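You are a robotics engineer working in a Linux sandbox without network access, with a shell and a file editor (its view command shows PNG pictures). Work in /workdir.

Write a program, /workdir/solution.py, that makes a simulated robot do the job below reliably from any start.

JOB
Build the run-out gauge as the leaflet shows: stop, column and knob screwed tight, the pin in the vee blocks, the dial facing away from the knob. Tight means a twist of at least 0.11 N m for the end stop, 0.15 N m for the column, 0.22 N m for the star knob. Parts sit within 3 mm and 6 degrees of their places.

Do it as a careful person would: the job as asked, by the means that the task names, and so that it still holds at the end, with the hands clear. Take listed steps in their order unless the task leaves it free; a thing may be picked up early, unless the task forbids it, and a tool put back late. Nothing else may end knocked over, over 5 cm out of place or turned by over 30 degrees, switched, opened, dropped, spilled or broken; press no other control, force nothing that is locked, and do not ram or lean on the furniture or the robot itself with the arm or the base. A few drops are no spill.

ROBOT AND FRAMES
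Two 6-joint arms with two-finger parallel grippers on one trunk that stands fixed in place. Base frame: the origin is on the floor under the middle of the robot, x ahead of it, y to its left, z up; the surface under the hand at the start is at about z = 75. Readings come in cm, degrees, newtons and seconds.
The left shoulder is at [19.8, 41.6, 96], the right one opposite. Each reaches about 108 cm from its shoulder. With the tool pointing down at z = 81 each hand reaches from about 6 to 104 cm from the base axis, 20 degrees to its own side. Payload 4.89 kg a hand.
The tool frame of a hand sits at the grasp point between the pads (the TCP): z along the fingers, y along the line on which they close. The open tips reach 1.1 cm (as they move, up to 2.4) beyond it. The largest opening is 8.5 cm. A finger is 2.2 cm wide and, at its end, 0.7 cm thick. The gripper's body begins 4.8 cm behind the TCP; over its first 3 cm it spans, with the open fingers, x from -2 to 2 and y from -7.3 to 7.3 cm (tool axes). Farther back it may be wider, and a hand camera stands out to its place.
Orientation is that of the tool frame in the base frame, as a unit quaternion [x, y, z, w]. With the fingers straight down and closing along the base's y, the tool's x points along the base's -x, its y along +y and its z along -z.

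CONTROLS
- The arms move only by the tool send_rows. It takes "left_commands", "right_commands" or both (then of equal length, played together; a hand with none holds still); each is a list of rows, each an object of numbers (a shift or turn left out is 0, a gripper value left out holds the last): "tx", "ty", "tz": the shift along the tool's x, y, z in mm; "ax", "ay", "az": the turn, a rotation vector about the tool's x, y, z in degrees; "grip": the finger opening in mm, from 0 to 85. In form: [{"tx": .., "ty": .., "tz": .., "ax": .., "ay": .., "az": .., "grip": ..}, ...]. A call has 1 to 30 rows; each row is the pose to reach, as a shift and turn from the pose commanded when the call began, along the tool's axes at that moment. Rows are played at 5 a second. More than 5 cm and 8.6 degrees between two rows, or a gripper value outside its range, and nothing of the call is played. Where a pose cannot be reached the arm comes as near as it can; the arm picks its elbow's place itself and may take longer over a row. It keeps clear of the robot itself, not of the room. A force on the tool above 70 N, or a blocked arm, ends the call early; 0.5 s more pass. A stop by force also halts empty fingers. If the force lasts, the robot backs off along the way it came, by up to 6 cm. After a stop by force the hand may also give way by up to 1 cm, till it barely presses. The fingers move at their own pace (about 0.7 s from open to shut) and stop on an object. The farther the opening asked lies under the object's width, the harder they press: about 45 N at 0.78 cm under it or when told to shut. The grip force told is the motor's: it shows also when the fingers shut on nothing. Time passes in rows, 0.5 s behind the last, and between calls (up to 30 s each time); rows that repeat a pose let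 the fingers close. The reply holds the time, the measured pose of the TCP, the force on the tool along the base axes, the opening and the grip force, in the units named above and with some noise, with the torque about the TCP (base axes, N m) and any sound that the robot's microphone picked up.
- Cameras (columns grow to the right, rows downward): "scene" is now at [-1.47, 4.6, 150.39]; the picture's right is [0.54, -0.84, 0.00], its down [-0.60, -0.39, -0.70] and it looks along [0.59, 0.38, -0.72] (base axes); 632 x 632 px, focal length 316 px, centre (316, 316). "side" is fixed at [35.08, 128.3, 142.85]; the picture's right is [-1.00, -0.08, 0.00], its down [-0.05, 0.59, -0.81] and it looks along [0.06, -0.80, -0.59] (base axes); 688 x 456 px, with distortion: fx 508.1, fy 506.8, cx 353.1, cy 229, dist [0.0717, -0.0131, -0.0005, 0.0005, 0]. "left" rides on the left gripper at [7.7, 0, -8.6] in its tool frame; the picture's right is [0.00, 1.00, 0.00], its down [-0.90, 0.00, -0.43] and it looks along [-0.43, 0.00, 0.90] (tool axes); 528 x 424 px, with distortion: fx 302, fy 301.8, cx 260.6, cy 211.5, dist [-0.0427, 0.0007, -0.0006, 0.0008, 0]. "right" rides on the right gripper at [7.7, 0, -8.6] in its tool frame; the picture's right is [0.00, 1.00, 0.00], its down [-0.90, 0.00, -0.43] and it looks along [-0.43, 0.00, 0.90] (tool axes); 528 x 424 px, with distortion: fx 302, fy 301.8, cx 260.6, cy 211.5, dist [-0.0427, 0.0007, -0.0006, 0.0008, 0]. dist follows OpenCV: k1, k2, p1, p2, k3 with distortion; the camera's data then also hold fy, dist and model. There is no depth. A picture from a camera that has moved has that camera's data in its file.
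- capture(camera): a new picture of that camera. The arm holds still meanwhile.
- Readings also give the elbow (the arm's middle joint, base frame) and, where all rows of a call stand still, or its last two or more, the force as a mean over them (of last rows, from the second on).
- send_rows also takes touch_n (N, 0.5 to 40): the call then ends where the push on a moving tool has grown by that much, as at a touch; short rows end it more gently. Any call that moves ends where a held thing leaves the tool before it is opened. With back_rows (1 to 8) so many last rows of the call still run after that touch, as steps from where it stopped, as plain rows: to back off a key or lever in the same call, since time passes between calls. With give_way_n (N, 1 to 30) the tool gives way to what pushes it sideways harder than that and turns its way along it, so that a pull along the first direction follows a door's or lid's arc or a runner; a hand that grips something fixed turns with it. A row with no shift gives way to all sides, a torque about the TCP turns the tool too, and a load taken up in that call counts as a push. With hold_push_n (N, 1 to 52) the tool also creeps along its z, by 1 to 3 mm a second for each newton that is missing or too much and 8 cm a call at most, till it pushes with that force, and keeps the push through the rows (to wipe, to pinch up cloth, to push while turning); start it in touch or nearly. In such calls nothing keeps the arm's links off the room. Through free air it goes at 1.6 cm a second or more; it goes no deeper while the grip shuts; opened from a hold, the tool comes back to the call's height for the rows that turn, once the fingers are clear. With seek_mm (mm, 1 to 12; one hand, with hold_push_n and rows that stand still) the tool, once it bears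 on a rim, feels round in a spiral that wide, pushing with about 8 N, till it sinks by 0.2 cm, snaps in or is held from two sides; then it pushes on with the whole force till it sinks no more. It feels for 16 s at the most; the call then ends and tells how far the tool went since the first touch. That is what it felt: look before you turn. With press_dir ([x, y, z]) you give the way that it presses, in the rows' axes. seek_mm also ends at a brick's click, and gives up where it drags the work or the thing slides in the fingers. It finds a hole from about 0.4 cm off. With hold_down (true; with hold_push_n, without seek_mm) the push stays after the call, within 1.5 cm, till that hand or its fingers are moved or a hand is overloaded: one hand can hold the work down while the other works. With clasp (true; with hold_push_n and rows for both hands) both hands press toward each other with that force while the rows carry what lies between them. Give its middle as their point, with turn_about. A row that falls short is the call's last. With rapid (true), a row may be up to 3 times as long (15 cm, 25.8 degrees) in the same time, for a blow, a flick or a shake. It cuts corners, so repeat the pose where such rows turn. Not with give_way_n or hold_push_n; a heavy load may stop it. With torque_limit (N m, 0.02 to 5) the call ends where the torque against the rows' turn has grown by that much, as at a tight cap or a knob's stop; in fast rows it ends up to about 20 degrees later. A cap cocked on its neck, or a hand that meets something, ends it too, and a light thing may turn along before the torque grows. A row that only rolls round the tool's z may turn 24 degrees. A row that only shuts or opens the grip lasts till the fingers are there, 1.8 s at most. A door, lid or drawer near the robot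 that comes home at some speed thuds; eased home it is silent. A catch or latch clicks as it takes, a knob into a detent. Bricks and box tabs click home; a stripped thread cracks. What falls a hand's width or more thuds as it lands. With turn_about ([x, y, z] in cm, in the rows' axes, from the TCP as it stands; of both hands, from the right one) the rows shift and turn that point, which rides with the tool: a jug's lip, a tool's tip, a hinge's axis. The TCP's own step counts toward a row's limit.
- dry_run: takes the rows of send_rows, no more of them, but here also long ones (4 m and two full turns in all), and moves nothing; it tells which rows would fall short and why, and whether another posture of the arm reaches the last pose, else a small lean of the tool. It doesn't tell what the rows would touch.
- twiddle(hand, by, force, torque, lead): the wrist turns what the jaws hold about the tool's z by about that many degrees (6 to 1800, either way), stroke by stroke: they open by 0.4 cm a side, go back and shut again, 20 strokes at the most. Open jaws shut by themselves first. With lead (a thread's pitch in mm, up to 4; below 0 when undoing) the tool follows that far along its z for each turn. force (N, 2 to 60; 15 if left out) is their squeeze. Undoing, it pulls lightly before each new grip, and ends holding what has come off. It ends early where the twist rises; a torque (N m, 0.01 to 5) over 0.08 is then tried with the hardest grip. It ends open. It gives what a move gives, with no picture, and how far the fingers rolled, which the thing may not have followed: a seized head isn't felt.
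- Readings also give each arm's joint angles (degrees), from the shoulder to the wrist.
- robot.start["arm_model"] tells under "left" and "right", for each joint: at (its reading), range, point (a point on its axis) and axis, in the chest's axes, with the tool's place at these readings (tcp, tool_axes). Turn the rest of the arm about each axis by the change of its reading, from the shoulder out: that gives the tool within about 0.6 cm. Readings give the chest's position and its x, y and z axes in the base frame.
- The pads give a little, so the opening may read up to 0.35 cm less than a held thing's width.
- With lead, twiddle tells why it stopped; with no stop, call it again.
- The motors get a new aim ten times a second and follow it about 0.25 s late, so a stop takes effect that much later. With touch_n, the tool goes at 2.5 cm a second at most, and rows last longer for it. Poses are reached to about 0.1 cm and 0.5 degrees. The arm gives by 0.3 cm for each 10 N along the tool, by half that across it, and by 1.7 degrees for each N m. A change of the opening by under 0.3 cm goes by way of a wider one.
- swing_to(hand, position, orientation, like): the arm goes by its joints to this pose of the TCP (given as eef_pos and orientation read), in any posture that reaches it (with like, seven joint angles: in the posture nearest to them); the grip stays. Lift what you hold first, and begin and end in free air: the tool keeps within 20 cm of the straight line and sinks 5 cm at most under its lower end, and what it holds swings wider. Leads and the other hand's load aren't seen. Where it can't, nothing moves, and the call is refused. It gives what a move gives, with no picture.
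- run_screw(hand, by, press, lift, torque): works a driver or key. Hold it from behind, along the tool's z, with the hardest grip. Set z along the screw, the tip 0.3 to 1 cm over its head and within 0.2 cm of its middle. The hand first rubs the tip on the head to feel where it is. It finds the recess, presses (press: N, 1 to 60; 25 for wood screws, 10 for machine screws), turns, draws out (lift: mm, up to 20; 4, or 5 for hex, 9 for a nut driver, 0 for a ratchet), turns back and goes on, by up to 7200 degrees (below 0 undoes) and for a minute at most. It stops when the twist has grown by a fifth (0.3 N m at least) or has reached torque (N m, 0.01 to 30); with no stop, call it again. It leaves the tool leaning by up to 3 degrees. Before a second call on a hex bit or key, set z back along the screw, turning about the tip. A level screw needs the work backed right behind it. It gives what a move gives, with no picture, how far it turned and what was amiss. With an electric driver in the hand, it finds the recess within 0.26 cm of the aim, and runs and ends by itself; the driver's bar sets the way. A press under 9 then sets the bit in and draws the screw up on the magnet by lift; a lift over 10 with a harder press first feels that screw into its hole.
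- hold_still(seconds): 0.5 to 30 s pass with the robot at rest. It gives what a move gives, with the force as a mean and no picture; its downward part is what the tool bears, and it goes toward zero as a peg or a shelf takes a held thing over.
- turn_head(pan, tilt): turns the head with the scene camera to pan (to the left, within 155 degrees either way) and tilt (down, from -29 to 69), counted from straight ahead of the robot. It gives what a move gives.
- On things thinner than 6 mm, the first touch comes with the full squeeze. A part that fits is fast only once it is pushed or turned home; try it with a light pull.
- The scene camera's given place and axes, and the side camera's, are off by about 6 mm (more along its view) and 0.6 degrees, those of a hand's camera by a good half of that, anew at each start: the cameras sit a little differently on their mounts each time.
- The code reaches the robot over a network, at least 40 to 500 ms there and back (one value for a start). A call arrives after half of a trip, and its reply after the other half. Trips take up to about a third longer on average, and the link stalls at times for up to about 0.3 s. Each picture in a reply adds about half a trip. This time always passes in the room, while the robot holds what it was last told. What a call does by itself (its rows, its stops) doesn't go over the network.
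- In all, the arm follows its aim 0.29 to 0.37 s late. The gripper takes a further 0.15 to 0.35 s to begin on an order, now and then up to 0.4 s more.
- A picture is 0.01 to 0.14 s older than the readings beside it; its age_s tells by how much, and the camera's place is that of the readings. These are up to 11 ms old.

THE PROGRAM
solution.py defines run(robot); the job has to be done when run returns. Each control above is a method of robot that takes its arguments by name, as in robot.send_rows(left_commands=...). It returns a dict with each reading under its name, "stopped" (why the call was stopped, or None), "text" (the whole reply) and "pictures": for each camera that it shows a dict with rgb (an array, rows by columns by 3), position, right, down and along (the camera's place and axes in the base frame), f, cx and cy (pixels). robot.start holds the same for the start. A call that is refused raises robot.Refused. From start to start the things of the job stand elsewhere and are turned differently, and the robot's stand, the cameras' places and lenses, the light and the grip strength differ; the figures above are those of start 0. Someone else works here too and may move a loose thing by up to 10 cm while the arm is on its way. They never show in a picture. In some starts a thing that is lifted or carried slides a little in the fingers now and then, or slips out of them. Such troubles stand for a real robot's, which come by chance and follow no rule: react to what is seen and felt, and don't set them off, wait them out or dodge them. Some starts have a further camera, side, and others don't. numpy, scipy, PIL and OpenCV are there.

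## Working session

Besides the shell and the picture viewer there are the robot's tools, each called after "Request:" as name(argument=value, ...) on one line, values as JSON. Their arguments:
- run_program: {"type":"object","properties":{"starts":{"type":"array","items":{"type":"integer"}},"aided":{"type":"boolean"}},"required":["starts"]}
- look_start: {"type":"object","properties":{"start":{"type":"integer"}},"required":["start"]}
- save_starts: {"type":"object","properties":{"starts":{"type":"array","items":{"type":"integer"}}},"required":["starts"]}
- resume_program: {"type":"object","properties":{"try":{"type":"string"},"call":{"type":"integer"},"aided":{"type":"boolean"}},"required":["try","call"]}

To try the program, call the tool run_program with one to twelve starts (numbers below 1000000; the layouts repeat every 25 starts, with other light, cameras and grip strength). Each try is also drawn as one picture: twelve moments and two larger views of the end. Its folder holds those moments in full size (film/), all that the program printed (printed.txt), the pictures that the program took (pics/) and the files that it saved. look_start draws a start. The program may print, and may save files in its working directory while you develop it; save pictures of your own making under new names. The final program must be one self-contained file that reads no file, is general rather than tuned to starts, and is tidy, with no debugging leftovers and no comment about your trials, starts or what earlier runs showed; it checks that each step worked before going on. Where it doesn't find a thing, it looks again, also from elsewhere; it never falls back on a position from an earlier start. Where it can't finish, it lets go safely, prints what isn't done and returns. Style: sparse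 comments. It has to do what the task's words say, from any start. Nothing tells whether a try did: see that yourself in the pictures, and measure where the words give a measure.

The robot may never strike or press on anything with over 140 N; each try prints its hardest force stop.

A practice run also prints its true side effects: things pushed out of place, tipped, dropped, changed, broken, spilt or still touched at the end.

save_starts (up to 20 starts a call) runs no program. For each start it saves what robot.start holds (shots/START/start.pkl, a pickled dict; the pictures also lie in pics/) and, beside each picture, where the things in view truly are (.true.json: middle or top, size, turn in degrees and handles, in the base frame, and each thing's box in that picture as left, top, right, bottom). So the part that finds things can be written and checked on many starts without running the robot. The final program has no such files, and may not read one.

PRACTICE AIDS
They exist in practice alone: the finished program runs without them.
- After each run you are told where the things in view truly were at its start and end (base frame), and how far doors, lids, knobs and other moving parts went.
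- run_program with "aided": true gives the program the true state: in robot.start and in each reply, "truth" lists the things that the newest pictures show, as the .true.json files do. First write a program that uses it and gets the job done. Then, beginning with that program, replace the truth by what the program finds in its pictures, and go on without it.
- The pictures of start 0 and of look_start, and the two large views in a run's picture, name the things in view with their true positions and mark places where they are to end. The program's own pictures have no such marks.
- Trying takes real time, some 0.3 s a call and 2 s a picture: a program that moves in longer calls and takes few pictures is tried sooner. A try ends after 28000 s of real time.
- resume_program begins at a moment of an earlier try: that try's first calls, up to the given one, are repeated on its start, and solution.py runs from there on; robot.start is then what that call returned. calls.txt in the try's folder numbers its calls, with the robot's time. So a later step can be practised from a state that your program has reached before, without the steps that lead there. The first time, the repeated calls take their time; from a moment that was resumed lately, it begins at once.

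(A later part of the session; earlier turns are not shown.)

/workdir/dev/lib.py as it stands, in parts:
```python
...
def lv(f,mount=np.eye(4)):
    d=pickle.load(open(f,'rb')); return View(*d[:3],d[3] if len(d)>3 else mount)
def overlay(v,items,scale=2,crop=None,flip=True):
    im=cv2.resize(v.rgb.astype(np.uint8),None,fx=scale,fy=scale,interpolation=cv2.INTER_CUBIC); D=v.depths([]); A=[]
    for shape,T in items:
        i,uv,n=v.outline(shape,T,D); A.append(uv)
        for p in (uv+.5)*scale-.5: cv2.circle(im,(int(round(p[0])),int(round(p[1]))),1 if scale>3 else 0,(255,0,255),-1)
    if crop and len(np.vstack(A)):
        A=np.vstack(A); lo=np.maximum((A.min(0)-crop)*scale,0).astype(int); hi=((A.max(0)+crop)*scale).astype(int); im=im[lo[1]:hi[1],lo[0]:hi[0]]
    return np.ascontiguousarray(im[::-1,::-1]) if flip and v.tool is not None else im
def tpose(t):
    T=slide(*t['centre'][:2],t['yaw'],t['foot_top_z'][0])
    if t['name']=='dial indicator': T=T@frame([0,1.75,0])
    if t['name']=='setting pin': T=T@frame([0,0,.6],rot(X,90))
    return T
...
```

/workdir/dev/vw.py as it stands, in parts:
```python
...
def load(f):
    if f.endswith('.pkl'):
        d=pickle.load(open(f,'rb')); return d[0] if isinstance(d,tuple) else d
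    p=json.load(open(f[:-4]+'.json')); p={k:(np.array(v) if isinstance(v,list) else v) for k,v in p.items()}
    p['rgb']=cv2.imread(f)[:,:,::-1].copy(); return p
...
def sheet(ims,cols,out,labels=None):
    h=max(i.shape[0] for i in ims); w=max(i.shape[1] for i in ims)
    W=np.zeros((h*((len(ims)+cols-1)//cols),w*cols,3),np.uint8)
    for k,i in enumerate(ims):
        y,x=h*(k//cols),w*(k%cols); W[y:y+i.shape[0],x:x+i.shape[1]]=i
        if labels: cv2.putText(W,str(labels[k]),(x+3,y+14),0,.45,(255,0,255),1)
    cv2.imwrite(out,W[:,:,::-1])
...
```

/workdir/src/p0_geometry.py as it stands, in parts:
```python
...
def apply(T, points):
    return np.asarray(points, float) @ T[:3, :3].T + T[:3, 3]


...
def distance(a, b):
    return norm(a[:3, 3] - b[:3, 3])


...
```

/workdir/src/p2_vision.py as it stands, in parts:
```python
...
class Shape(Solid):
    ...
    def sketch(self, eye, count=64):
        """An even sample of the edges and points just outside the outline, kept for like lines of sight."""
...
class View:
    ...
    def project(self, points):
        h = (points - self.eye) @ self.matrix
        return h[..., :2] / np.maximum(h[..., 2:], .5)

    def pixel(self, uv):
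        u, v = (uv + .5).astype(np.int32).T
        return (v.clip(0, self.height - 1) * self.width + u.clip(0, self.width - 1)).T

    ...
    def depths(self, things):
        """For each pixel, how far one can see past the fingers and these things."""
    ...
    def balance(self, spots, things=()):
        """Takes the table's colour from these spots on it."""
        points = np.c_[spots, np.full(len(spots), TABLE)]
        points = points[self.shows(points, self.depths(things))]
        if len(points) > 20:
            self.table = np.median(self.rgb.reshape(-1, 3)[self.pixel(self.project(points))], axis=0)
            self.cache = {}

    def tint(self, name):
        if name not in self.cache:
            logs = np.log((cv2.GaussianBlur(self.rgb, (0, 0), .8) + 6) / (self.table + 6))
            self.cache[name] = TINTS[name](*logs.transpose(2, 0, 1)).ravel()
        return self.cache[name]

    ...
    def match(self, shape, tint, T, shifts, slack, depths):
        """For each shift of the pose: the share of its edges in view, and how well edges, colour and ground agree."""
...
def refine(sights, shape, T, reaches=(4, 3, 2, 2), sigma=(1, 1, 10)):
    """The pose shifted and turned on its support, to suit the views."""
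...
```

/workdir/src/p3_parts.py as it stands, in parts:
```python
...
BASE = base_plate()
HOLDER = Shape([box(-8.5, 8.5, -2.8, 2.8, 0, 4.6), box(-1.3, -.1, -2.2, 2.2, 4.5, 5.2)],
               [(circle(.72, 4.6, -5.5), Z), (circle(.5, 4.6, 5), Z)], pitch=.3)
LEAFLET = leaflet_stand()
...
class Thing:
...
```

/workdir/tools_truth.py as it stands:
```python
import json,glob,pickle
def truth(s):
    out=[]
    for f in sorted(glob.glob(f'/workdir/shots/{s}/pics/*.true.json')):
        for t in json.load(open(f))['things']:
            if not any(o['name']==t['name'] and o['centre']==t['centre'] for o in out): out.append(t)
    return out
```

```bash
cd /workdir && cat src/p4_hand.py src/p5_bench.py dev/collect2.py dev/lib.py dev/t_survey.py
```

```text
# ---------------------------------------------------------------- one arm

class Rig:
    """The robot and its latest readings."""

    def __init__(self, robot):
        self.robot, self.now = robot, robot.start

    def call(self, control, **arguments):
        try:
            reply = getattr(self.robot, control)(**arguments)
        except self.robot.Refused as refusal:
            raise Trouble(f'{control} was refused: {refusal}')
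        if 'left_eef_pos' in reply:
            self.now = reply
        return reply

    def picture(self, camera):
        self.call('hold_still', seconds=.5)
        return self.call('capture', camera=camera)['pictures'][camera]


class Hand:
    def __init__(self, rig, side):
        self.rig, self.side, self.root = rig, side, root_of(side)
        self.mount = np.eye(4)
        self.calibrated = self.parked = False
        self.raised = True
        self.part = self.grasp = None

    def reading(self, name):
        return np.array(self.rig.now[f'{self.side}_{name}'])

    @property
    def pose(self):
        return frame(self.reading('eef_pos'), Rotation.from_quat(self.reading('orientation')).as_matrix())

    @property
    def gap(self):
        return float(self.reading('finger_gap'))

    def send(self, rows, **options):
        return self.rig.call('send_rows', **{f'{self.side}_commands': rows}, **options)['stopped']

    def follow(self, poses, opening=None, **options):
        """Plays the poses as rows and tells why the arm stopped early, if it did."""
        self.parked = False
        start, rows = self.pose, []
        for k, T in enumerate(poses):
            step = inv(start) @ T
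            row = dict(zip(('tx', 'ty', 'tz', 'ax', 'ay', 'az'), np.r_[step[:3, 3] * 10, rotvec(step[:3, :3])].tolist()))
            rows.append(row if opening is None else dict(row, grip=float(opening * 10)))
            if len(rows) == 30 or turn_between(start, T) > 165 or k == len(poses) - 1:
                stopped = self.send(rows, **options)
                if stopped:
                    return stopped
                start, rows = T, []
        return None

    def line(self, goal, step=2.0, **options):
        return self.follow(straight(self.pose, goal, step), **options)

    def settle(self, goal, tolerance=.04):
        for _ in range(5):
            error = self.pose[:3, 3] - goal[:3, 3]
            if norm(error * [1, 1, .5]) < tolerance and turn_between(self.pose, goal) < .3:
                break
            if self.follow(straight(self.pose, goal, 1.0) + [goal]):
                break

    def set_opening(self, opening):
        self.send([{'grip': float(np.clip(opening, 0, OPEN) * 10)}] * 2)

    def look(self):
        picture = self.rig.picture(self.side)
        return View(picture, self.pose, self.gap, self.mount)


# ---------------------------------------------------------------- moving about the table and looking at it

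class Bench:
    def __init__(self, robot):
        self.rig = Rig(robot)
        self.hands = [Hand(self.rig, side) for side in SIDES]
        self.base = Thing('base', BASE, 'green')
        self.holder = Thing('parts holder', HOLDER, 'wood')
        self.leaflet = Thing('leaflet', LEAFLET, 'white')
        self.things = [self.base, self.holder, self.leaflet]

    def known(self, *without):
        return [t for t in self.things if t.pose is not None and t not in without]

    def cloud(self, *without):
        return np.vstack([np.zeros((0, 3))] + [apply(t.pose, t.shape.cloud) for t in self.known(*without)])

    def nearest_hand(self, point):
        return min(self.hands, key=lambda hand: norm(point[:2] - hand.root[:2]))

    def way(self, hand, goal, opening=None):
        cloud, gap = self.cloud(hand.part), hand.gap if opening is None else opening
        load = (hand.part.shape, hand.grasp) if hand.part else None
        return route(hand.side, hand.pose, goal, lambda T: clearance(hand.side, T, gap, cloud, load))

    def travel(self, hand, goal, opening=None):
        """Takes a hand to a pose, with the other one parked; false where no way leads there."""
        way = self.way(hand, goal, opening)
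        if way is None:
            return False
        for other in self.hands:
            if other is not hand and hand.raised:
                self.park(other)
        step, turn = (2.4, 6) if hand.part else (4.5, 8)
        poses = [T for stretch in way for T in paced(stretch, step, turn) + [stretch[-1]]]
        stopped = hand.follow(poses, opening)
        if stopped or distance(hand.pose, goal) > 1.5:
            raise Trouble(stopped or 'the arm fell short')
        return True

    def park(self, hand):
        if not hand.parked:
            goal = MIRROR[hand.side] @ frame((-4, -88, TABLE + 39), pointing_down(-100)) @ MIRROR[hand.side]
            way = self.way(hand, goal)
            if way is None or hand.follow([T for stretch in way for T in paced(stretch, 4.5, 8) + [stretch[-1]]]):
                raise Trouble(f'the {hand.side} arm cannot be parked')
            hand.parked = True

    def viewpoints(self, hand, target, dist, yaw=None, elevation=65, raised=0, ignore=()):
        """Tool poses that show the target, the nearest to the wished-for one first."""
        yaw = heading(target - hand.root) if yaw is None else yaw
        cloud, things = self.cloud(hand.part), self.known(hand.part, *ignore)
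        options = product(range(-180, 180, 15), range(25, 90, 10), (1, 1.25, 1.6))
        for turn, dip, farther in sorted(options, key=lambda o: abs(o[0]) / 30 + abs(o[1] - elevation) / 12 + 4 * o[2]):
            R = pointing_down(yaw + turn, 90 - LENS_PITCH - dip + raised)
            eye = target - pointing_down(yaw + turn, 90 - dip)[:, 2] * dist * farther
            T = frame(eye - R @ LENS, R)
            if (in_range(joints(hand.side, T)) and T[2, 3] > TABLE + 6
                    and not any(t.shape.hides(apply(inv(t.pose), [target + .3 * Z]), apply(inv(t.pose), eye))[0] for t in things)
                    and clearance(hand.side, T, OPEN, cloud) > 2.5):
                yield T

    def look_at(self, hand, target, dist, **wishes):
        for _, T in zip(range(4), self.viewpoints(hand, target, dist, **wishes)):
            if self.travel(hand, T, None if hand.part else OPEN):
                return self.look(hand)
        return None

    def look(self, hand):
        view = hand.look()
        if self.leaflet.pose is not None:
            view.balance(apply(self.leaflet.pose, np.mgrid[-50:32:1.5, -52:0:1.5, 0:1].reshape(3, -1).T)[:, :2], self.known())
        return view

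    def sights(self, views, *without):
        return [(view, view.depths(self.known(*without))) for view in views]
import pickle, time
def run(robot):
    t0=time.time(); b=Bench(robot); rig=b.rig
    def save(name,v): pickle.dump((v.picture,v.tool,v.gap),open(name+'.pkl','wb'))
    for h in b.hands:
        T=h.pose; h.line(shifted(T,(114-T[2,3])*Z),4); b.park(h)
    v=View(rig.picture('scene')); save('scene',v)
    TT=list(robot.start['truth'])+list(rig.now.get('truth',[]))
    S=b.sights([v]); spots=disc([62,15],65,1.2)
    for t in (b.leaflet,b.holder):
        c=[refine(S,t.shape,T) for sc,T in scan(S,t.shape,t.tint,[slide(0,0,a,TABLE) for a in range(0,360,10)],spots,1.2)]
        t.pose=max(c,key=lambda T:rate(S,t.shape,t.tint,T)[0])
    L=b.leaflet.pose; h=b.nearest_hand(apply(L,[0,-30,0]))
    for k,(x,y) in enumerate([(-30,-42),(0,-44),(28,-42),(28,-16),(0,-20),(-32,-16)]):
        v=b.look_at(h,apply(L,[x,y,0]),38,yaw=heading(L[:3,1])+(-.5*x if y>-30 else 0),raised=8)
        if v: save('survey%d'%k,v); TT+=rig.now.get('truth',[])
        else: print('no view',k)
    t=[t for t in TT if t['name']=='gauge base'][0]; B=b.base.pose=slide(*t['centre'][:2],t['yaw'],75)
    for h in (h,[o for o in b.hands if o is not h][0]):
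        y0=heading(B[:3,3]-h.root)
        if norm((B[:3,3]-h.root)[:2])>98: continue
        for k,(y,yaw,el,d) in enumerate([(-4,0,65,18),(3,-80,65,19),(-4,-150,65,18),(0,-50,45,21),(-2,0,85,19),(0,50,45,21),(3,90,65,19),(-4,140,65,17)]):
            v=b.look_at(h,apply(B,[0,y,DECK]),d,yaw=y0+yaw,elevation=el)
            if v: save('cal%s%d'%(h.side,k),v)
    pickle.dump(TT,open('truth.pkl','wb'))
    print('t',rig.now['t'],round(time.time()-t0))
import glob,pickle,time,sys,json
sys.path[:0]=['/workdir','/workdir/dev']
for _p in sorted(glob.glob('/workdir/src/p*.py')): exec(compile(open(_p).read(),_p,'exec'))
from tools_truth import truth
from vw import sheet
np.set_printoptions(suppress=True,precision=2,linewidth=160)
def lv(f,mount=np.eye(4)):
    d=pickle.load(open(f,'rb')); return View(*d[:3],d[3] if len(d)>3 else mount)
def overlay(v,items,scale=2,crop=None,flip=True):
    im=cv2.resize(v.rgb.astype(np.uint8),None,fx=scale,fy=scale,interpolation=cv2.INTER_CUBIC); D=v.depths([]); A=[]
    for shape,T in items:
        i,uv,n=v.outline(shape,T,D); A.append(uv)
        for p in (uv+.5)*scale-.5: cv2.circle(im,(int(round(p[0])),int(round(p[1]))),1 if scale>3 else 0,(255,0,255),-1)
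    if crop and len(np.vstack(A)):
        A=np.vstack(A); lo=np.maximum((A.min(0)-crop)*scale,0).astype(int); hi=((A.max(0)+crop)*scale).astype(int); im=im[lo[1]:hi[1],lo[0]:hi[0]]
    return np.ascontiguousarray(im[::-1,::-1]) if flip and v.tool is not None else im
def tpose(t):
    T=slide(*t['centre'][:2],t['yaw'],t['foot_top_z'][0])
    if t['name']=='dial indicator': T=T@frame([0,1.75,0])
    if t['name']=='setting pin': T=T@frame([0,0,.6],rot(X,90))
    return T
def yaw(T): return heading(T[:3,0])
exec(open('/workdir/dev/lib.py').read())
K={'end stop':(STOP,'yellow',[0]),'column':(COLUMN,'steel',[0,20,40]),'vee block':(VEE,'black',range(0,180,15)),'setting pin':(PIN,'steel',range(0,180,12)),
 'thick spacer':(THICK,'blue',[0]),'thin spacer':(THIN,'red',[0]),'gauge arm':(ARM,'yellow',range(0,360,8)),'star knob':(KNOB,'black',[0,20,40]),'stem bush':(BUSH,'yellow',[0]),'dial indicator':(DIAL,'white',range(0,360,10))}
def find(S,sh,tint,rests,spots,step):
    spots=np.c_[spots,np.zeros(len(spots))]
    out=[]
    for sc,T in search(S,sh,tint,rests,spots,step):
        if all(distance(T,B)>.5 or turn_between(T,B)>100 for _,B in out): out.append((sc,T))
    return out
for s in map(int,sys.argv[1:]):
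    d=sorted(glob.glob(f'runs/*_start{s}/survey0.pkl'))[-1][:-11]; TL=pickle.load(open(d+'truth.pkl','rb')); TT={t['name']:tpose(t) for t in TL}
    L=TT['leaflet']; side=min(SIDES,key=lambda h:norm((apply(L,[0,-30,0])-root_of(h))[:2]))
    V=[lv(f) for f in sorted(glob.glob(d+'survey*.pkl'))]
    th=[Thing('l',LEAFLET,'white',L),Thing('h',HOLDER,'wood',TT['parts holder'])]
    area=apply(L,np.mgrid[-50:32:1.5,-52:0:1.5,0:1].reshape(3,-1).T)[:,:2]
    t0=time.time()
    for v in V: v.balance(area,th)
    S=[(v,v.depths(th)) for v in V]
    c=find(S,BASE,'green',[slide(0,0,a,75) for a in range(0,360,8)],disc(apply(L,[0,-30,0]),35,1.),1.)
    print(s,'base',['%.2f %.1f %.0f'%(sc,distance(T,TT['gauge base']),turn_between(T,TT['gauge base'])) for sc,T in c[:3]],'%.1fs'%(time.time()-t0))
    M,B=pickle.load(open(d+f'mount{side}.pkl','rb')); th.append(Thing('b',BASE,'green',B))
    for v in V: v.remount(M)
    S=[(v,v.depths(th)) for v in V]
    spots=disc(B[:3,3],50,.5)
    for n,(sh,tint,yaws) in K.items():
        t0=time.time(); rest=frame([0,0,.6],rot(X,90)) if n=='setting pin' else np.eye(4)
        c=find(S,sh,tint,[slide(0,0,a,75)@rest for a in yaws],spots,.5)
        def who(T):
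            t=min(TL,key=lambda t:distance(tpose(t),T)); e=distance(tpose(t),T)
            return ('*' if t['name']==n else t['name'][:6])+' %.2f'%e+(' %.0f'%turn_between(T,tpose(t)) if t['name']==n and len(yaws)>3 else '') if e<4 else '-'
        print('  %-14s'%n,' | '.join('%.2f %s'%(sc,who(T)) for sc,T in c[:3]),' %.1fs'%(time.time()-t0))
```

View /workdir/start0/pics/000_scene.png

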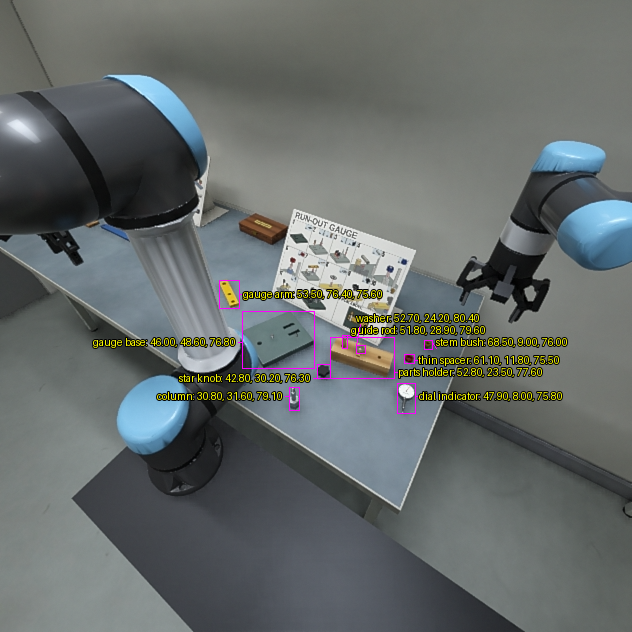

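```bash
cd /workdir && ls runs runs/011_start0 runs/011_start0/* | head -80; ls pics | head -30; cat dev/vw.py; cat tools_truth.py; python3 -c "
import pickle
TL=pickle.load(open('runs/011_start0/truth.pkl','rb'))
seen=set()
for t in TL:
    if t['name'] not in seen: print(t); seen.add(t['name'])
"
```

```text
runs/011_start0/calleft0.pkl
runs/011_start0/calleft1.pkl
runs/011_start0/calleft2.pkl
runs/011_start0/calleft3.pkl
runs/011_start0/calleft4.pkl
runs/011_start0/calleft5.pkl
runs/011_start0/calleft6.pkl
runs/011_start0/calleft7.pkl
runs/011_start0/calls.txt
runs/011_start0/film.png
runs/011_start0/mountleft.pkl
runs/011_start0/printed.txt
runs/011_start0/scene.pkl
runs/011_start0/solution.py
runs/011_start0/survey0.pkl
runs/011_start0/survey1.pkl
runs/011_start0/survey2.pkl
runs/011_start0/survey3.pkl
runs/011_start0/survey4.pkl
runs/011_start0/survey5.pkl
runs/011_start0/truth.pkl

runs:
003_start5
004_start1
005_start5
006_start5
007_start5
008_start5
009_start5
010_start0
010_start1
010_start2
010_start4
011_start0
011_start18
011_start24
011_start3
011_start7
011_start8

runs/011_start0:
calleft0.pkl
calleft1.pkl
calleft2.pkl
calleft3.pkl
calleft4.pkl
calleft5.pkl
calleft6.pkl
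calleft7.pkl
calls.txt
film
film.png
mountleft.pkl
pics
printed.txt
scene.pkl
solution.py
survey0.pkl
survey1.pkl
survey2.pkl
survey3.pkl
survey4.pkl
survey5.pkl
truth.pkl

runs/011_start0/film:
00_0s.png
01_6s.png
02_16s.png
03_24s.png
04_30s.png
05_36s.png
06_48s.png
07_54s.png
08_62s.png
09_67s.png
10_79s.png
11_79s.png

a.png
b.png
l0.png
l1.png
layouts.png
m.png
import numpy as np, cv2, pickle, glob, json
def load(f):
    if f.endswith('.pkl'):
        d=pickle.load(open(f,'rb')); return d[0] if isinstance(d,tuple) else d
    p=json.load(open(f[:-4]+'.json')); p={k:(np.array(v) if isinstance(v,list) else v) for k,v in p.items()}
    p['rgb']=cv2.imread(f)[:,:,::-1].copy(); return p
def proj(p,P):
    P=np.asarray(P,float); d=P-p['position']
    z=d@p['along']; x=d@p['right']/z; y=d@p['down']/z
    k=p.get('dist',np.zeros(5)); r2=x*x+y*y; g=1+k[0]*r2+k[1]*r2**2+k[4]*r2**3
    xd=x*g+2*k[2]*x*y+k[3]*(r2+2*x*x); yd=y*g+k[2]*(r2+2*y*y)+2*k[3]*x*y
    return np.stack([p['f']*xd+p['cx'],p.get('fy',p['f'])*yd+p['cy']],-1)
def ortho(p,c,half,res,yaw=0):
    n=int(2*half/res); u=(np.arange(n)-n/2+.5)*res
    a=np.radians(yaw); ex=np.array([np.cos(a),np.sin(a),0]); ey=np.array([-np.sin(a),np.cos(a),0])
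    P=np.array(c)+u[None,:,None]*ex-u[:,None,None]*ey
    uv=proj(p,P).astype(np.float32)
    return cv2.remap(p['rgb'],uv[...,0],uv[...,1],cv2.INTER_CUBIC)
def sheet(ims,cols,out,labels=None):
    h=max(i.shape[0] for i in ims); w=max(i.shape[1] for i in ims)
    W=np.zeros((h*((len(ims)+cols-1)//cols),w*cols,3),np.uint8)
    for k,i in enumerate(ims):
        y,x=h*(k//cols),w*(k%cols); W[y:y+i.shape[0],x:x+i.shape[1]]=i
        if labels: cv2.putText(W,str(labels[k]),(x+3,y+14),0,.45,(255,0,255),1)
    cv2.imwrite(out,W[:,:,::-1])
def grid(im,half,res,step=1.0):
    im=im.copy(); n=im.shape[0]
    for k in np.arange(-np.floor(half/step),np.floor(half/step)+1):
        q=int(round(n/2+k*step/res-.5))
        ov=im.copy(); c=(255,0,255) if k==0 else (0,255,255)
        cv2.line(ov,(q,0),(q,n),c,1); cv2.line(ov,(0,q),(n,q),c,1)
        im=cv2.addWeighted(ov,.35,im,.65,0)
    return im
def vplane(p,c,halfw,halfh,res):
    d=np.array(c)-p['position']; d[2]=0; d/=np.linalg.norm(d); ex=np.array([d[1],-d[0],0])
    n=int(2*halfh/res); m=int(2*halfw/res)
    P=np.array(c)+((np.arange(m)-m/2+.5)*res)[None,:,None]*ex-((np.arange(n)-n/2+.5)*res)[:,None,None]*np.array([0,0,1.])
    uv=proj(p,P).astype(np.float32)
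    return cv2.remap(p['rgb'],uv[...,0],uv[...,1],cv2.INTER_CUBIC)
import json,glob,pickle
def truth(s):
    out=[]
    for f in sorted(glob.glob(f'/workdir/shots/{s}/pics/*.true.json')):
        for t in json.load(open(f))['things']:
            if not any(o['name']==t['name'] and o['centre']==t['centre'] for o in out): out.append(t)
    return out
{'name': 'gauge base', 'centre': [46.0, 48.6, 76.8], 'size': [15.0, 17.0, 3.7], 'yaw': 65.0, 'tilt': 0, 'foot_top_z': [75.0, 78.7]}
{'name': 'vee block', 'centre': [35.5, 67.7, 77.1], 'size': [1.0, 3.6, 4.2], 'yaw': 8.0, 'tilt': 0, 'foot_top_z': [75.0, 79.2]}
{'name': 'setting pin', 'centre': [40.2, 76.3, 75.6], 'size': [1.2, 1.2, 4.8], 'yaw': 8.0, 'tilt': 90, 'foot_top_z': [75.0, 76.2]}
{'name': 'guide rod', 'centre': [51.8, 28.9, 79.6], 'size': [1.2, 1.2, 8.5], 'yaw': -79.0, 'tilt': 0, 'foot_top_z': [75.4, 83.9]}
{'name': 'thick spacer', 'centre': [29.5, 52.4, 75.7], 'size': [2.5, 2.4, 1.4], 'yaw': 40.0, 'tilt': 0, 'foot_top_z': [75.0, 76.4]}
{'name': 'thin spacer', 'centre': [61.1, 11.8, 75.5], 'size': [2.5, 2.4, 1.0], 'yaw': -73.0, 'tilt': 0, 'foot_top_z': [75.0, 76.0]}
{'name': 'gauge arm', 'centre': [53.5, 76.4, 75.6], 'size': [3.0, 14.0, 1.2], 'yaw': 150.0, 'tilt': 0, 'foot_top_z': [75.0, 76.2]}
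{'name': 'washer', 'centre': [52.7, 24.2, 80.4], 'size': [2.6, 2.5, 0.4], 'yaw': -79.0, 'tilt': 0, 'foot_top_z': [80.2, 80.6]}
{'name': 'stem bush', 'centre': [68.5, 9.0, 76.0], 'size': [2.2, 2.2, 2.0], 'yaw': 22.0, 'tilt': 0, 'foot_top_z': [75.0, 77.0]}
{'name': 'dial indicator', 'centre': [47.9, 8.0, 75.8], 'size': [4.4, 1.6, 9.1], 'yaw': -77.0, 'tilt': 90, 'foot_top_z': [75.0, 76.6]}
{'name': 'end stop', 'centre': [31.0, 68.9, 77.1], 'size': [2.0, 2.0, 4.2], 'yaw': 72.0, 'tilt': 0, 'foot_top_z': [75.0, 79.2]}
{'name': 'column', 'centre': [30.8, 31.6, 79.1], 'size': [2.4, 2.8, 8.3], 'yaw': 16.0, 'tilt': 0, 'foot_top_z': [75.0, 83.3]}
{'name': 'star knob', 'centre': [42.8, 30.2, 76.3], 'size': [3.6, 3.6, 2.7], 'yaw': -166.0, 'tilt': 0, 'foot_top_z': [75.0, 77.7]}
{'name': 'parts holder', 'centre': [52.8, 23.5, 77.6], 'size': [17.0, 5.6, 5.2], 'yaw': -79.0, 'tilt': 0, 'foot_top_z': [75.0, 80.2]}
{'name': 'leaflet', 'centre': [70.6, 42.2, 88.3], 'size': [42.0, 19.3, 26.5], 'yaw': -92.0, 'tilt': 0, 'foot_top_z': [75.0, 101.5]}
```

```bash
cd /workdir && python3 -c "
import cv2
for f in ['a','b','l0','l1','m','layouts']: print(f, cv2.imread(f'pics/{f}.png').shape)"; ls runs/005_start5 runs/005_start5/pics runs/003_start5/pics runs/004_start1/pics| head -120; cat dev/exp0.py | head -150
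```

```text
a (1910, 1900, 3)
b (1696, 2112, 3)
l0 (1272, 1584, 3)
l1 (1060, 1980, 3)
m (1264, 1896, 3)
layouts (1800, 2000, 3)
runs/003_start5/pics:
000_left.json
000_left.png
000_right.json
000_right.png
000_scene.json
000_scene.png
000_side.json
000_side.png

runs/004_start1/pics:
000_left.json
000_left.png
000_right.json
000_right.png
000_scene.json
000_scene.png
000_side.json
000_side.png
003_right.json
003_right.png
006_right.json
006_right.png
008_right.json
008_right.png
010_right.json
010_right.png
013_right.json
013_right.png
015_right.json
015_right.png
017_right.json
017_right.png

runs/005_start5:
calls.txt
column0.pkl
column1.pkl
dial_indicator0.pkl
dial_indicator1.pkl
end_stop0.pkl
end_stop1.pkl
film
film.png
gauge_arm0.pkl
gauge_arm1.pkl
gauge_base0.pkl
gauge_base1.pkl
gauge_base2.pkl
parts_holder0.pkl
parts_holder1.pkl
pics
printed.txt
setting_pin0.pkl
setting_pin1.pkl
solution.py
star_knob0.pkl
star_knob1.pkl
stem_bush0.pkl
stem_bush1.pkl
thick_spacer0.pkl
thick_spacer1.pkl
thin_spacer0.pkl
thin_spacer1.pkl
vee_block0.pkl
vee_block1.pkl
washer0.pkl
washer1.pkl

runs/005_start5/pics:
000_left.json
000_left.png
000_right.json
000_right.png
000_scene.json
000_scene.png
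000_side.json
000_side.png
007_left.json
007_left.png
011_left.json
011_left.png
014_left.json
014_left.png
020_left.json
020_left.png
024_left.json
024_left.png
030_left.json
030_left.png
034_left.json
034_left.png
040_left.json
040_left.png
043_left.json
043_left.png
049_left.json
049_left.png
053_left.json
053_left.png
059_left.json
059_left.png
062_left.json
062_left.png
070_right.json
070_right.png
073_right.json
073_right.png
079_right.json
079_right.png
083_right.json
083_right.png
089_right.json
089_right.png
092_right.json
092_right.png
098_right.json
098_right.png
102_right.json
102_right.png
exec(open('/workdir/dev/kin0.py').read())
exec(open('/workdir/dev/vis0.py').read())
np.set_printoptions(suppress=True,precision=2,linewidth=150)
DECK=2.5
def disc_y(r,y0,y1,z,bevel=0): return turned(r,y0,y1,bevel)[:,[0,2,1]]+[0,0,z]
def lobes(): 
    return [np.r_[turned(.5,1.5,2.7,.1,0,1.35,12),turned(.5,1.5,2.7,.1,0,-1.35,12),box(-1.05,1.05,-.01,.01,1.55,2.65)]@rz(a).T for a in(0,60,120)]
MARKS=Shape([box(-7.4,7.4,-8.4,8.4,.2,DECK)],[(l,UP) for l in (circle(.71,DECK,0,6.0),oblong(1.7,-4.8,1.26,3.86,DECK),oblong(-1.7,-4.8,1.26,3.86,DECK))],.12)
MARKS.sharp&=(np.abs(MARKS.P[:,:2])<[7,8]).all(1); MARKS.N1[~MARKS.sharp]=MARKS.N2[~MARKS.sharp]=UP
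def vee(s): return np.array([(x,s*y,z) for x in(-.5,.5) for y,z in((0,0),(1.8,0),(1.8,4.2),(.8,4.2),(0,3.4))])
SH={'end stop':Shape([turned(1,0,4.2,.1)]),
 'column':Shape([turned(1.386,0,3.2,n=6)@rz(30).T,turned(.6,3.1,6.6,.08,n=16),turned(.38,6.5,8.3,.08,n=12)]),
 'vee block':Shape([vee(1),vee(-1),box(-.5,.5,-1.7,1.7,0,3.4)*[1,1,1]]),
 'guide rod':Shape([turned(.6,0,8.5,.1,n=20)]),
 'setting pin':Shape([disc_y(.6,-2.4,2.4,.6,.05)]),
 'thick spacer':Shape([turned(1.24,0,1.4)],[(circle(.7,1.4),UP)]),
 'thin spacer':Shape([turned(1.24,0,1.)],[(circle(.7,1.),UP)]),
 'washer':Shape([turned(1.28,0,.4)],[(circle(.5,.4),UP)]),
 'gauge arm':Shape([box(-1.5,1.5,-7,7,0,1.2)],[(circle(r,1.2,0,y),UP) for r,y in((.7,5.4),(.66,1.1),(.76,-5.4))]),
 'stem bush':Shape([turned(1.1,1.2,2.),turned(.69,0,1.3,.08,n=20)],[(circle(.54,2.),UP)]),
 'star knob':Shape(lobes()+[turned(.85,0,1.6,n=20)]),
 'dial indicator':Shape([turned(2.2,0,1.6),disc_y(.4,-4.9,-2,.8),disc_y(.2,-6.3,-4.8,.8),disc_y(.3,2,2.8,.8)])}
class X(Bot):
    M={'left':np.eye(4),'right':np.eye(4)}
    def view(s,h,name=None):
        s.call('hold_still',seconds=.5); p=s.snap(h,name)
        return View(p,s.last[h+'_finger_gap'],frame(*s.pose(h)),s.M[h])
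    def hop(s,h,p,R,z=93,**k):
        p0,R0=s.pose(h)
        if p0[2]<z-.5: s.line(h,[p0[0],p0[1],z])
        s.joint(h,np.r_[p[:2],max(z,p[2])],R,**k); s.line(h,p,R)
    def exact(s,h,p,R,tol=.04):
        for i in range(6):
            s.line(h,p,R,pad=1); e=s.pose(h)[0]-p
            if np.hypot(*e[:2])<tol: break
        print('   exact',i,e)
    def calib(s,h,T0):
        V=[]
        for k,(y,yaw,el,d) in enumerate([(-4,0,64.5,17),(3,-90,64.5,19),(-4,-160,64.5,17),(3,90,64.5,19),(-4,80,64.5,16),(0,40,45,20),(0,-70,45,20),(-2,-10,85,18)]):
            s.joint(h,*s.aim(apply(T0,[0,y,DECK]),d,yaw,el)); V.append(s.view(h,'cal%s%d'%(h,k)))
        def place(x):
            M=nudge(x[4:]); T=T0@nudge(np.r_[x[:3],0,0,x[3]])
            for v in V: v.mount(M)
            return [(v,MARKS,T) for v in V]
        x,r,w=fit(V,place,[1,1,1,3,.4,.4,.4,.5,.5,.5],(12,8,6,4,3,2,2)); print('cal',x,np.median(np.abs(r)))
        s.M[h]=nudge(x[4:]); return place(x)[0][2]
    def locate(s,h,t,yaws=(-45,45),z=None,off=(0,0,0)):
        T0=frame(np.r_[t['centre'][:2],t['foot_top_z'][0]],rz(t['yaw']))@frame(off); V=[]
        for k,yaw in enumerate(yaws):
            p,R=s.aim(t['centre'],21,yaw,64.5)
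            if k==0: s.hop(h,p,R,grip=8.5)
            else: s.joint(h,p,R)
            V.append(s.view(h))
        pl=lambda x:[(v,SH[t['name']],T0@nudge(np.r_[x[:2],0,0,0,x[2]])) for v in V]
        x,r,w=fit(V,pl,[1,1,3],(4,3,2,2)); print(t['name'],'fit',x,np.median(np.abs(r)))
        cv2.imwrite('fit_%s.png'%t['name'].replace(' ','_'),np.ascontiguousarray(draw(*pl(x)[0],scale=4)[:,:,::-1]))
        return pl(x)[0][2]
    def pick(s,h,T,tip,width,yaw,off=(0,0)):
        p=apply(T,[*off,tip+tip_reach(width)]); R=down(yaw)
        s.hop(h,p+[0,0,6],R,z=88,grip=width+1.4); s.line(h,p+[0,0,.5],R); s.exact(h,p,R)
        s.grip(h,0); s.show(h,'grip'); G=inv(frame(*s.pose(h)))@T
        s.line(h,p+[0,0,10],R); s.show(h,'lifted')
        return G
    def say(s,h,tag): s.show(h,tag); s.extra()
def tr(robot):
    T={}
    for t in robot.start['truth']: T.setdefault(t['name'],[]).append(t)
    return T
def state(b):
    M,B,T=pickle.load(open('/workdir/runs/007_start5/state.pkl','rb'))
    V=[pview(f'/workdir/runs/007_start5/calleft{k}.pkl','left') for k in range(8)]; T0=B.copy(); T0[2,3]=75
    def place(x):
        M=nudge(x[4:]); T=T0@nudge(np.r_[x[:3],0,0,x[3]])
        for v in V: v.mount(M)
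        return [(v,MARKS,T) for v in V]
    x,r,w=fit(V,place,[1,1,1,3,.4,.4,.4,.5,.5,.5],(12,8,6,4,3,2,2)); print('cal',x,np.median(np.abs(r)))
    b.M['left']=nudge(x[4:]); return place(x)[0][2],T
def yaw_of(T): return np.degrees(np.arctan2(T[1,0],T[0,0]))
def put(b,h,B,G,xyz,R,name,hover,drop,z=92):
    p=apply(B,xyz)-R@G[:3,3]
    b.hop(h,p+[0,0,hover+1],R,z=z); b.exact(h,p+[0,0,hover],R); b.view(h,'over_'+name)
    print('goal tcp',p)
    b.line(h,p+[0,0,drop],R,step=.1,touch_n=4); b.say(h,'touch')
    return p
```

View /workdir/pics/l0.png

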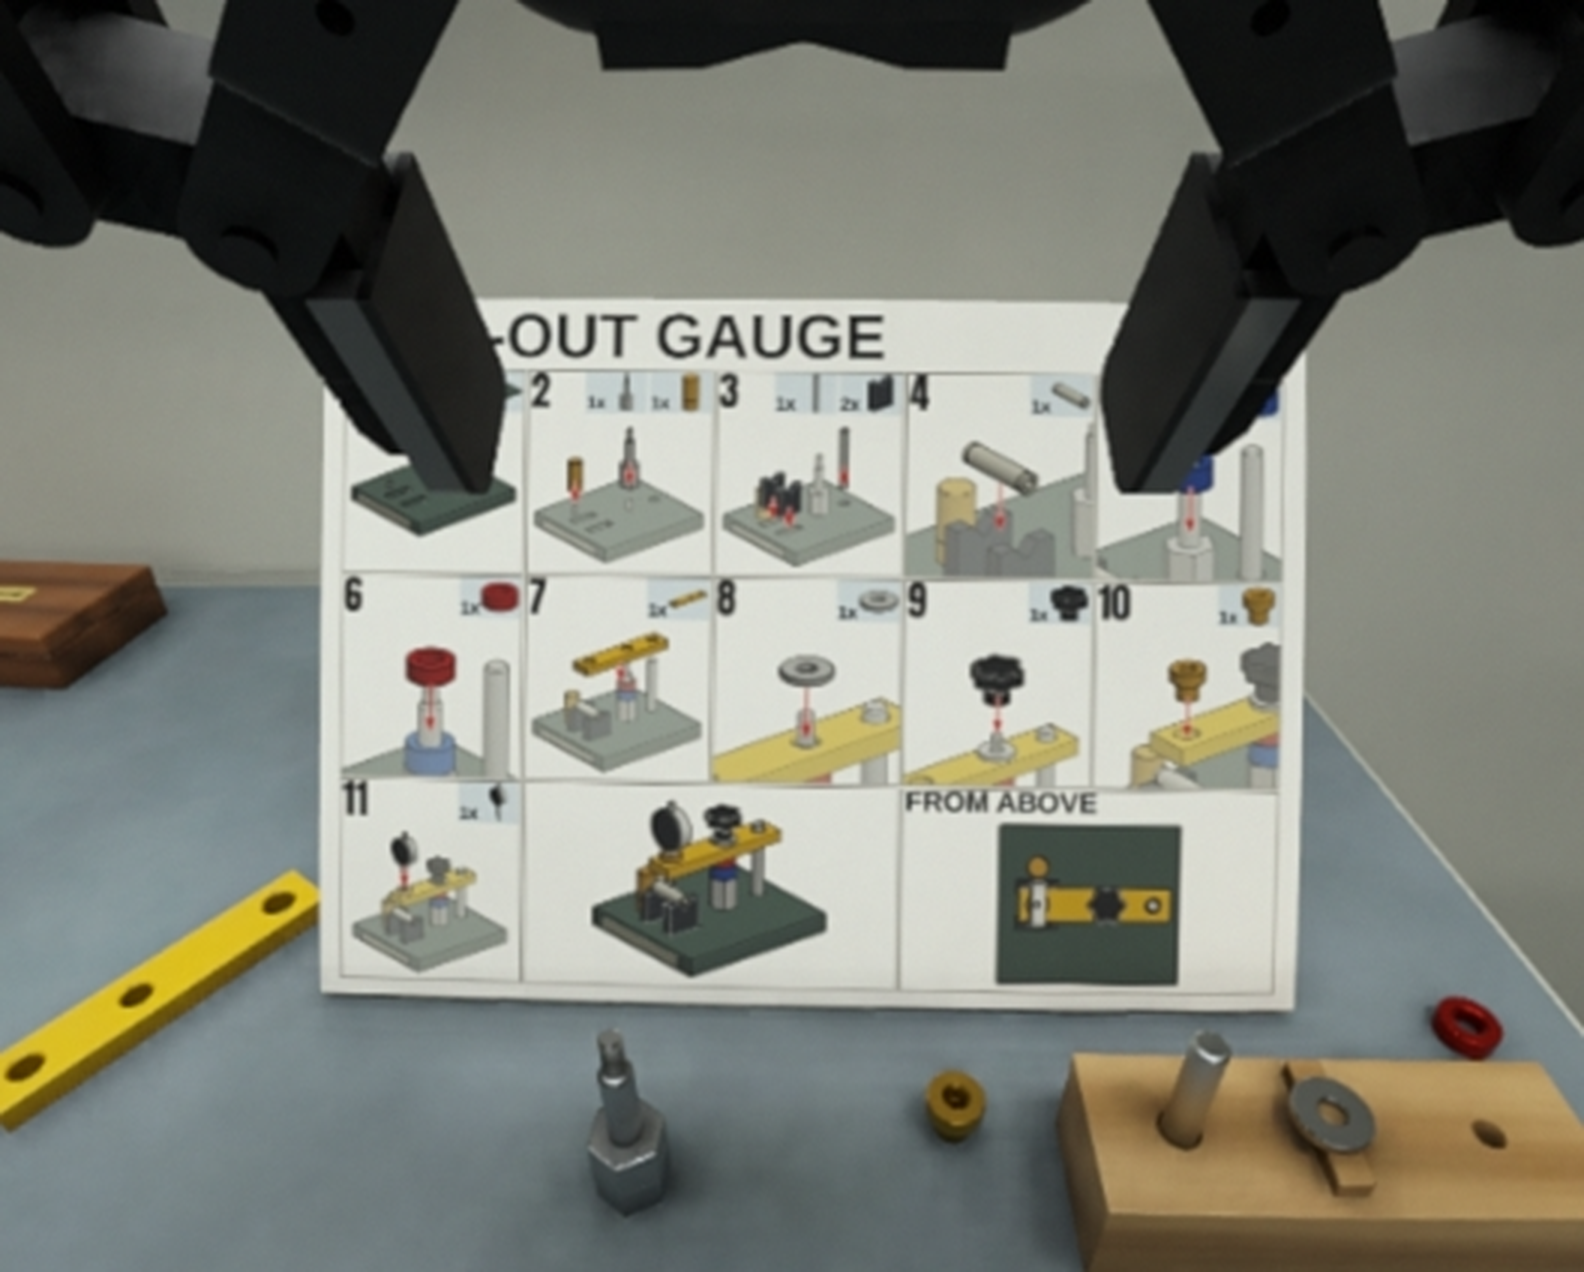

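```bash
cd /workdir && cat > dev/t_base.py <<'EOF'
exec(open('/workdir/dev/lib.py').read())
ims=[]
for s in map(int,sys.argv[1:]):
    d=sorted(glob.glob(f'runs/*_start{s}/survey0.pkl'))[-1][:-11]; TL=pickle.load(open(d+'truth.pkl','rb')); TT={t['name']:tpose(t) for t in TL}
    L=TT['leaflet']
    V=[lv(f) for f in sorted(glob.glob(d+'survey*.pkl'))]
    th=[Thing('l',LEAFLET,'white',L),Thing('h',HOLDER,'wood',TT['parts holder'])]
    area=apply(L,np.mgrid[-50:32:1.5,-52:0:1.5,0:1].reshape(3,-1).T)[:,:2]
    for v in V: v.balance(area,th)
    B=TT['gauge base']
    for v in V:
        S=[(v,v.depths(th))]
        T=refine(S,BASE,B); sh,sc=v.match(BASE,'green',T,np.zeros((1,3)),.05,S[0][1])
        i,beside=BASE.sketch(apply(inv(T),v.eye))
        px=v.pixel(v.project(apply(T,BASE.inner))); 
        logs=np.log((v.rgb.reshape(-1,3)[px]+6)/(v.table+6)); m=np.median(logs,0)
        print(s,'share %.2f score %.2f'%(sh[0],sc[0]),'moved %.2f'%distance(T,B),'tint %.2f'%v.tint('green')[px].mean(),'g %.2f r-g %.3f b-g %.3f'%(m[1],m[0]-m[1],m[2]-m[1]),v.table, 'bare %.2f'%v.tint('table')[v.pixel(v.project(apply(T,beside)))].mean())
        ims.append(overlay(v,[(BASE,T)],1))
sheet(ims,3,'pics/a.png')
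EOF
python3 dev/t_base.py 0 24
```

```text
0 share 0.47 score 0.55 moved 0.95 tint 0.38 g -0.88 r-g 0.097 b-g -0.080 [127.82 135.86 138.24] bare 0.67
0 share 0.86 score 0.43 moved 0.79 tint 0.97 g -0.04 r-g -0.066 b-g -0.056 [119.74 126.13 127.78] bare 0.68
0 share 0.72 score 0.06 moved 0.28 tint 0.96 g -0.03 r-g -0.067 b-g -0.066 [113.14 120.82 123.31] bare 0.53
0 share 0.42 score 0.20 moved 0.49 tint 1.00 g -0.08 r-g -0.085 b-g -0.077 [107.59 114.3  117.4 ] bare 0.42
0 share 1.00 score 0.34 moved 0.34 tint 0.99 g -0.07 r-g -0.035 b-g -0.057 [128.9  137.06 140.55] bare 1.00
0 share 0.28 score 0.60 moved 0.47 tint 0.82 g -0.08 r-g -0.061 b-g -0.062 [123.96 131.04 133.36] bare 0.72
24 share 0.00 score 0.00 moved 0.00 tint 0.00 g -0.00 r-g 0.004 b-g 0.002 [184.31 200.19 202.75] bare 1.00
24 share 1.00 score 0.35 moved 1.02 tint 1.00 g -0.12 r-g -0.067 b-g -0.073 [178.94 193.69 196.4 ] bare 1.00
24 share 0.59 score 0.67 moved 0.25 tint 0.80 g 0.09 r-g -0.029 b-g -0.045 [153.53 168.74 168.89] bare 0.87
24 share 1.00 score 0.07 moved 0.35 tint 0.01 g -0.07 r-g -0.030 b-g -0.015 [153.95 169.52 163.22] bare 0.80
24 share 0.00 score 0.00 moved 0.00 tint 0.00 g -0.14 r-g 0.001 b-g -0.004 [174.05 189.97 192.21] bare 1.00
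```

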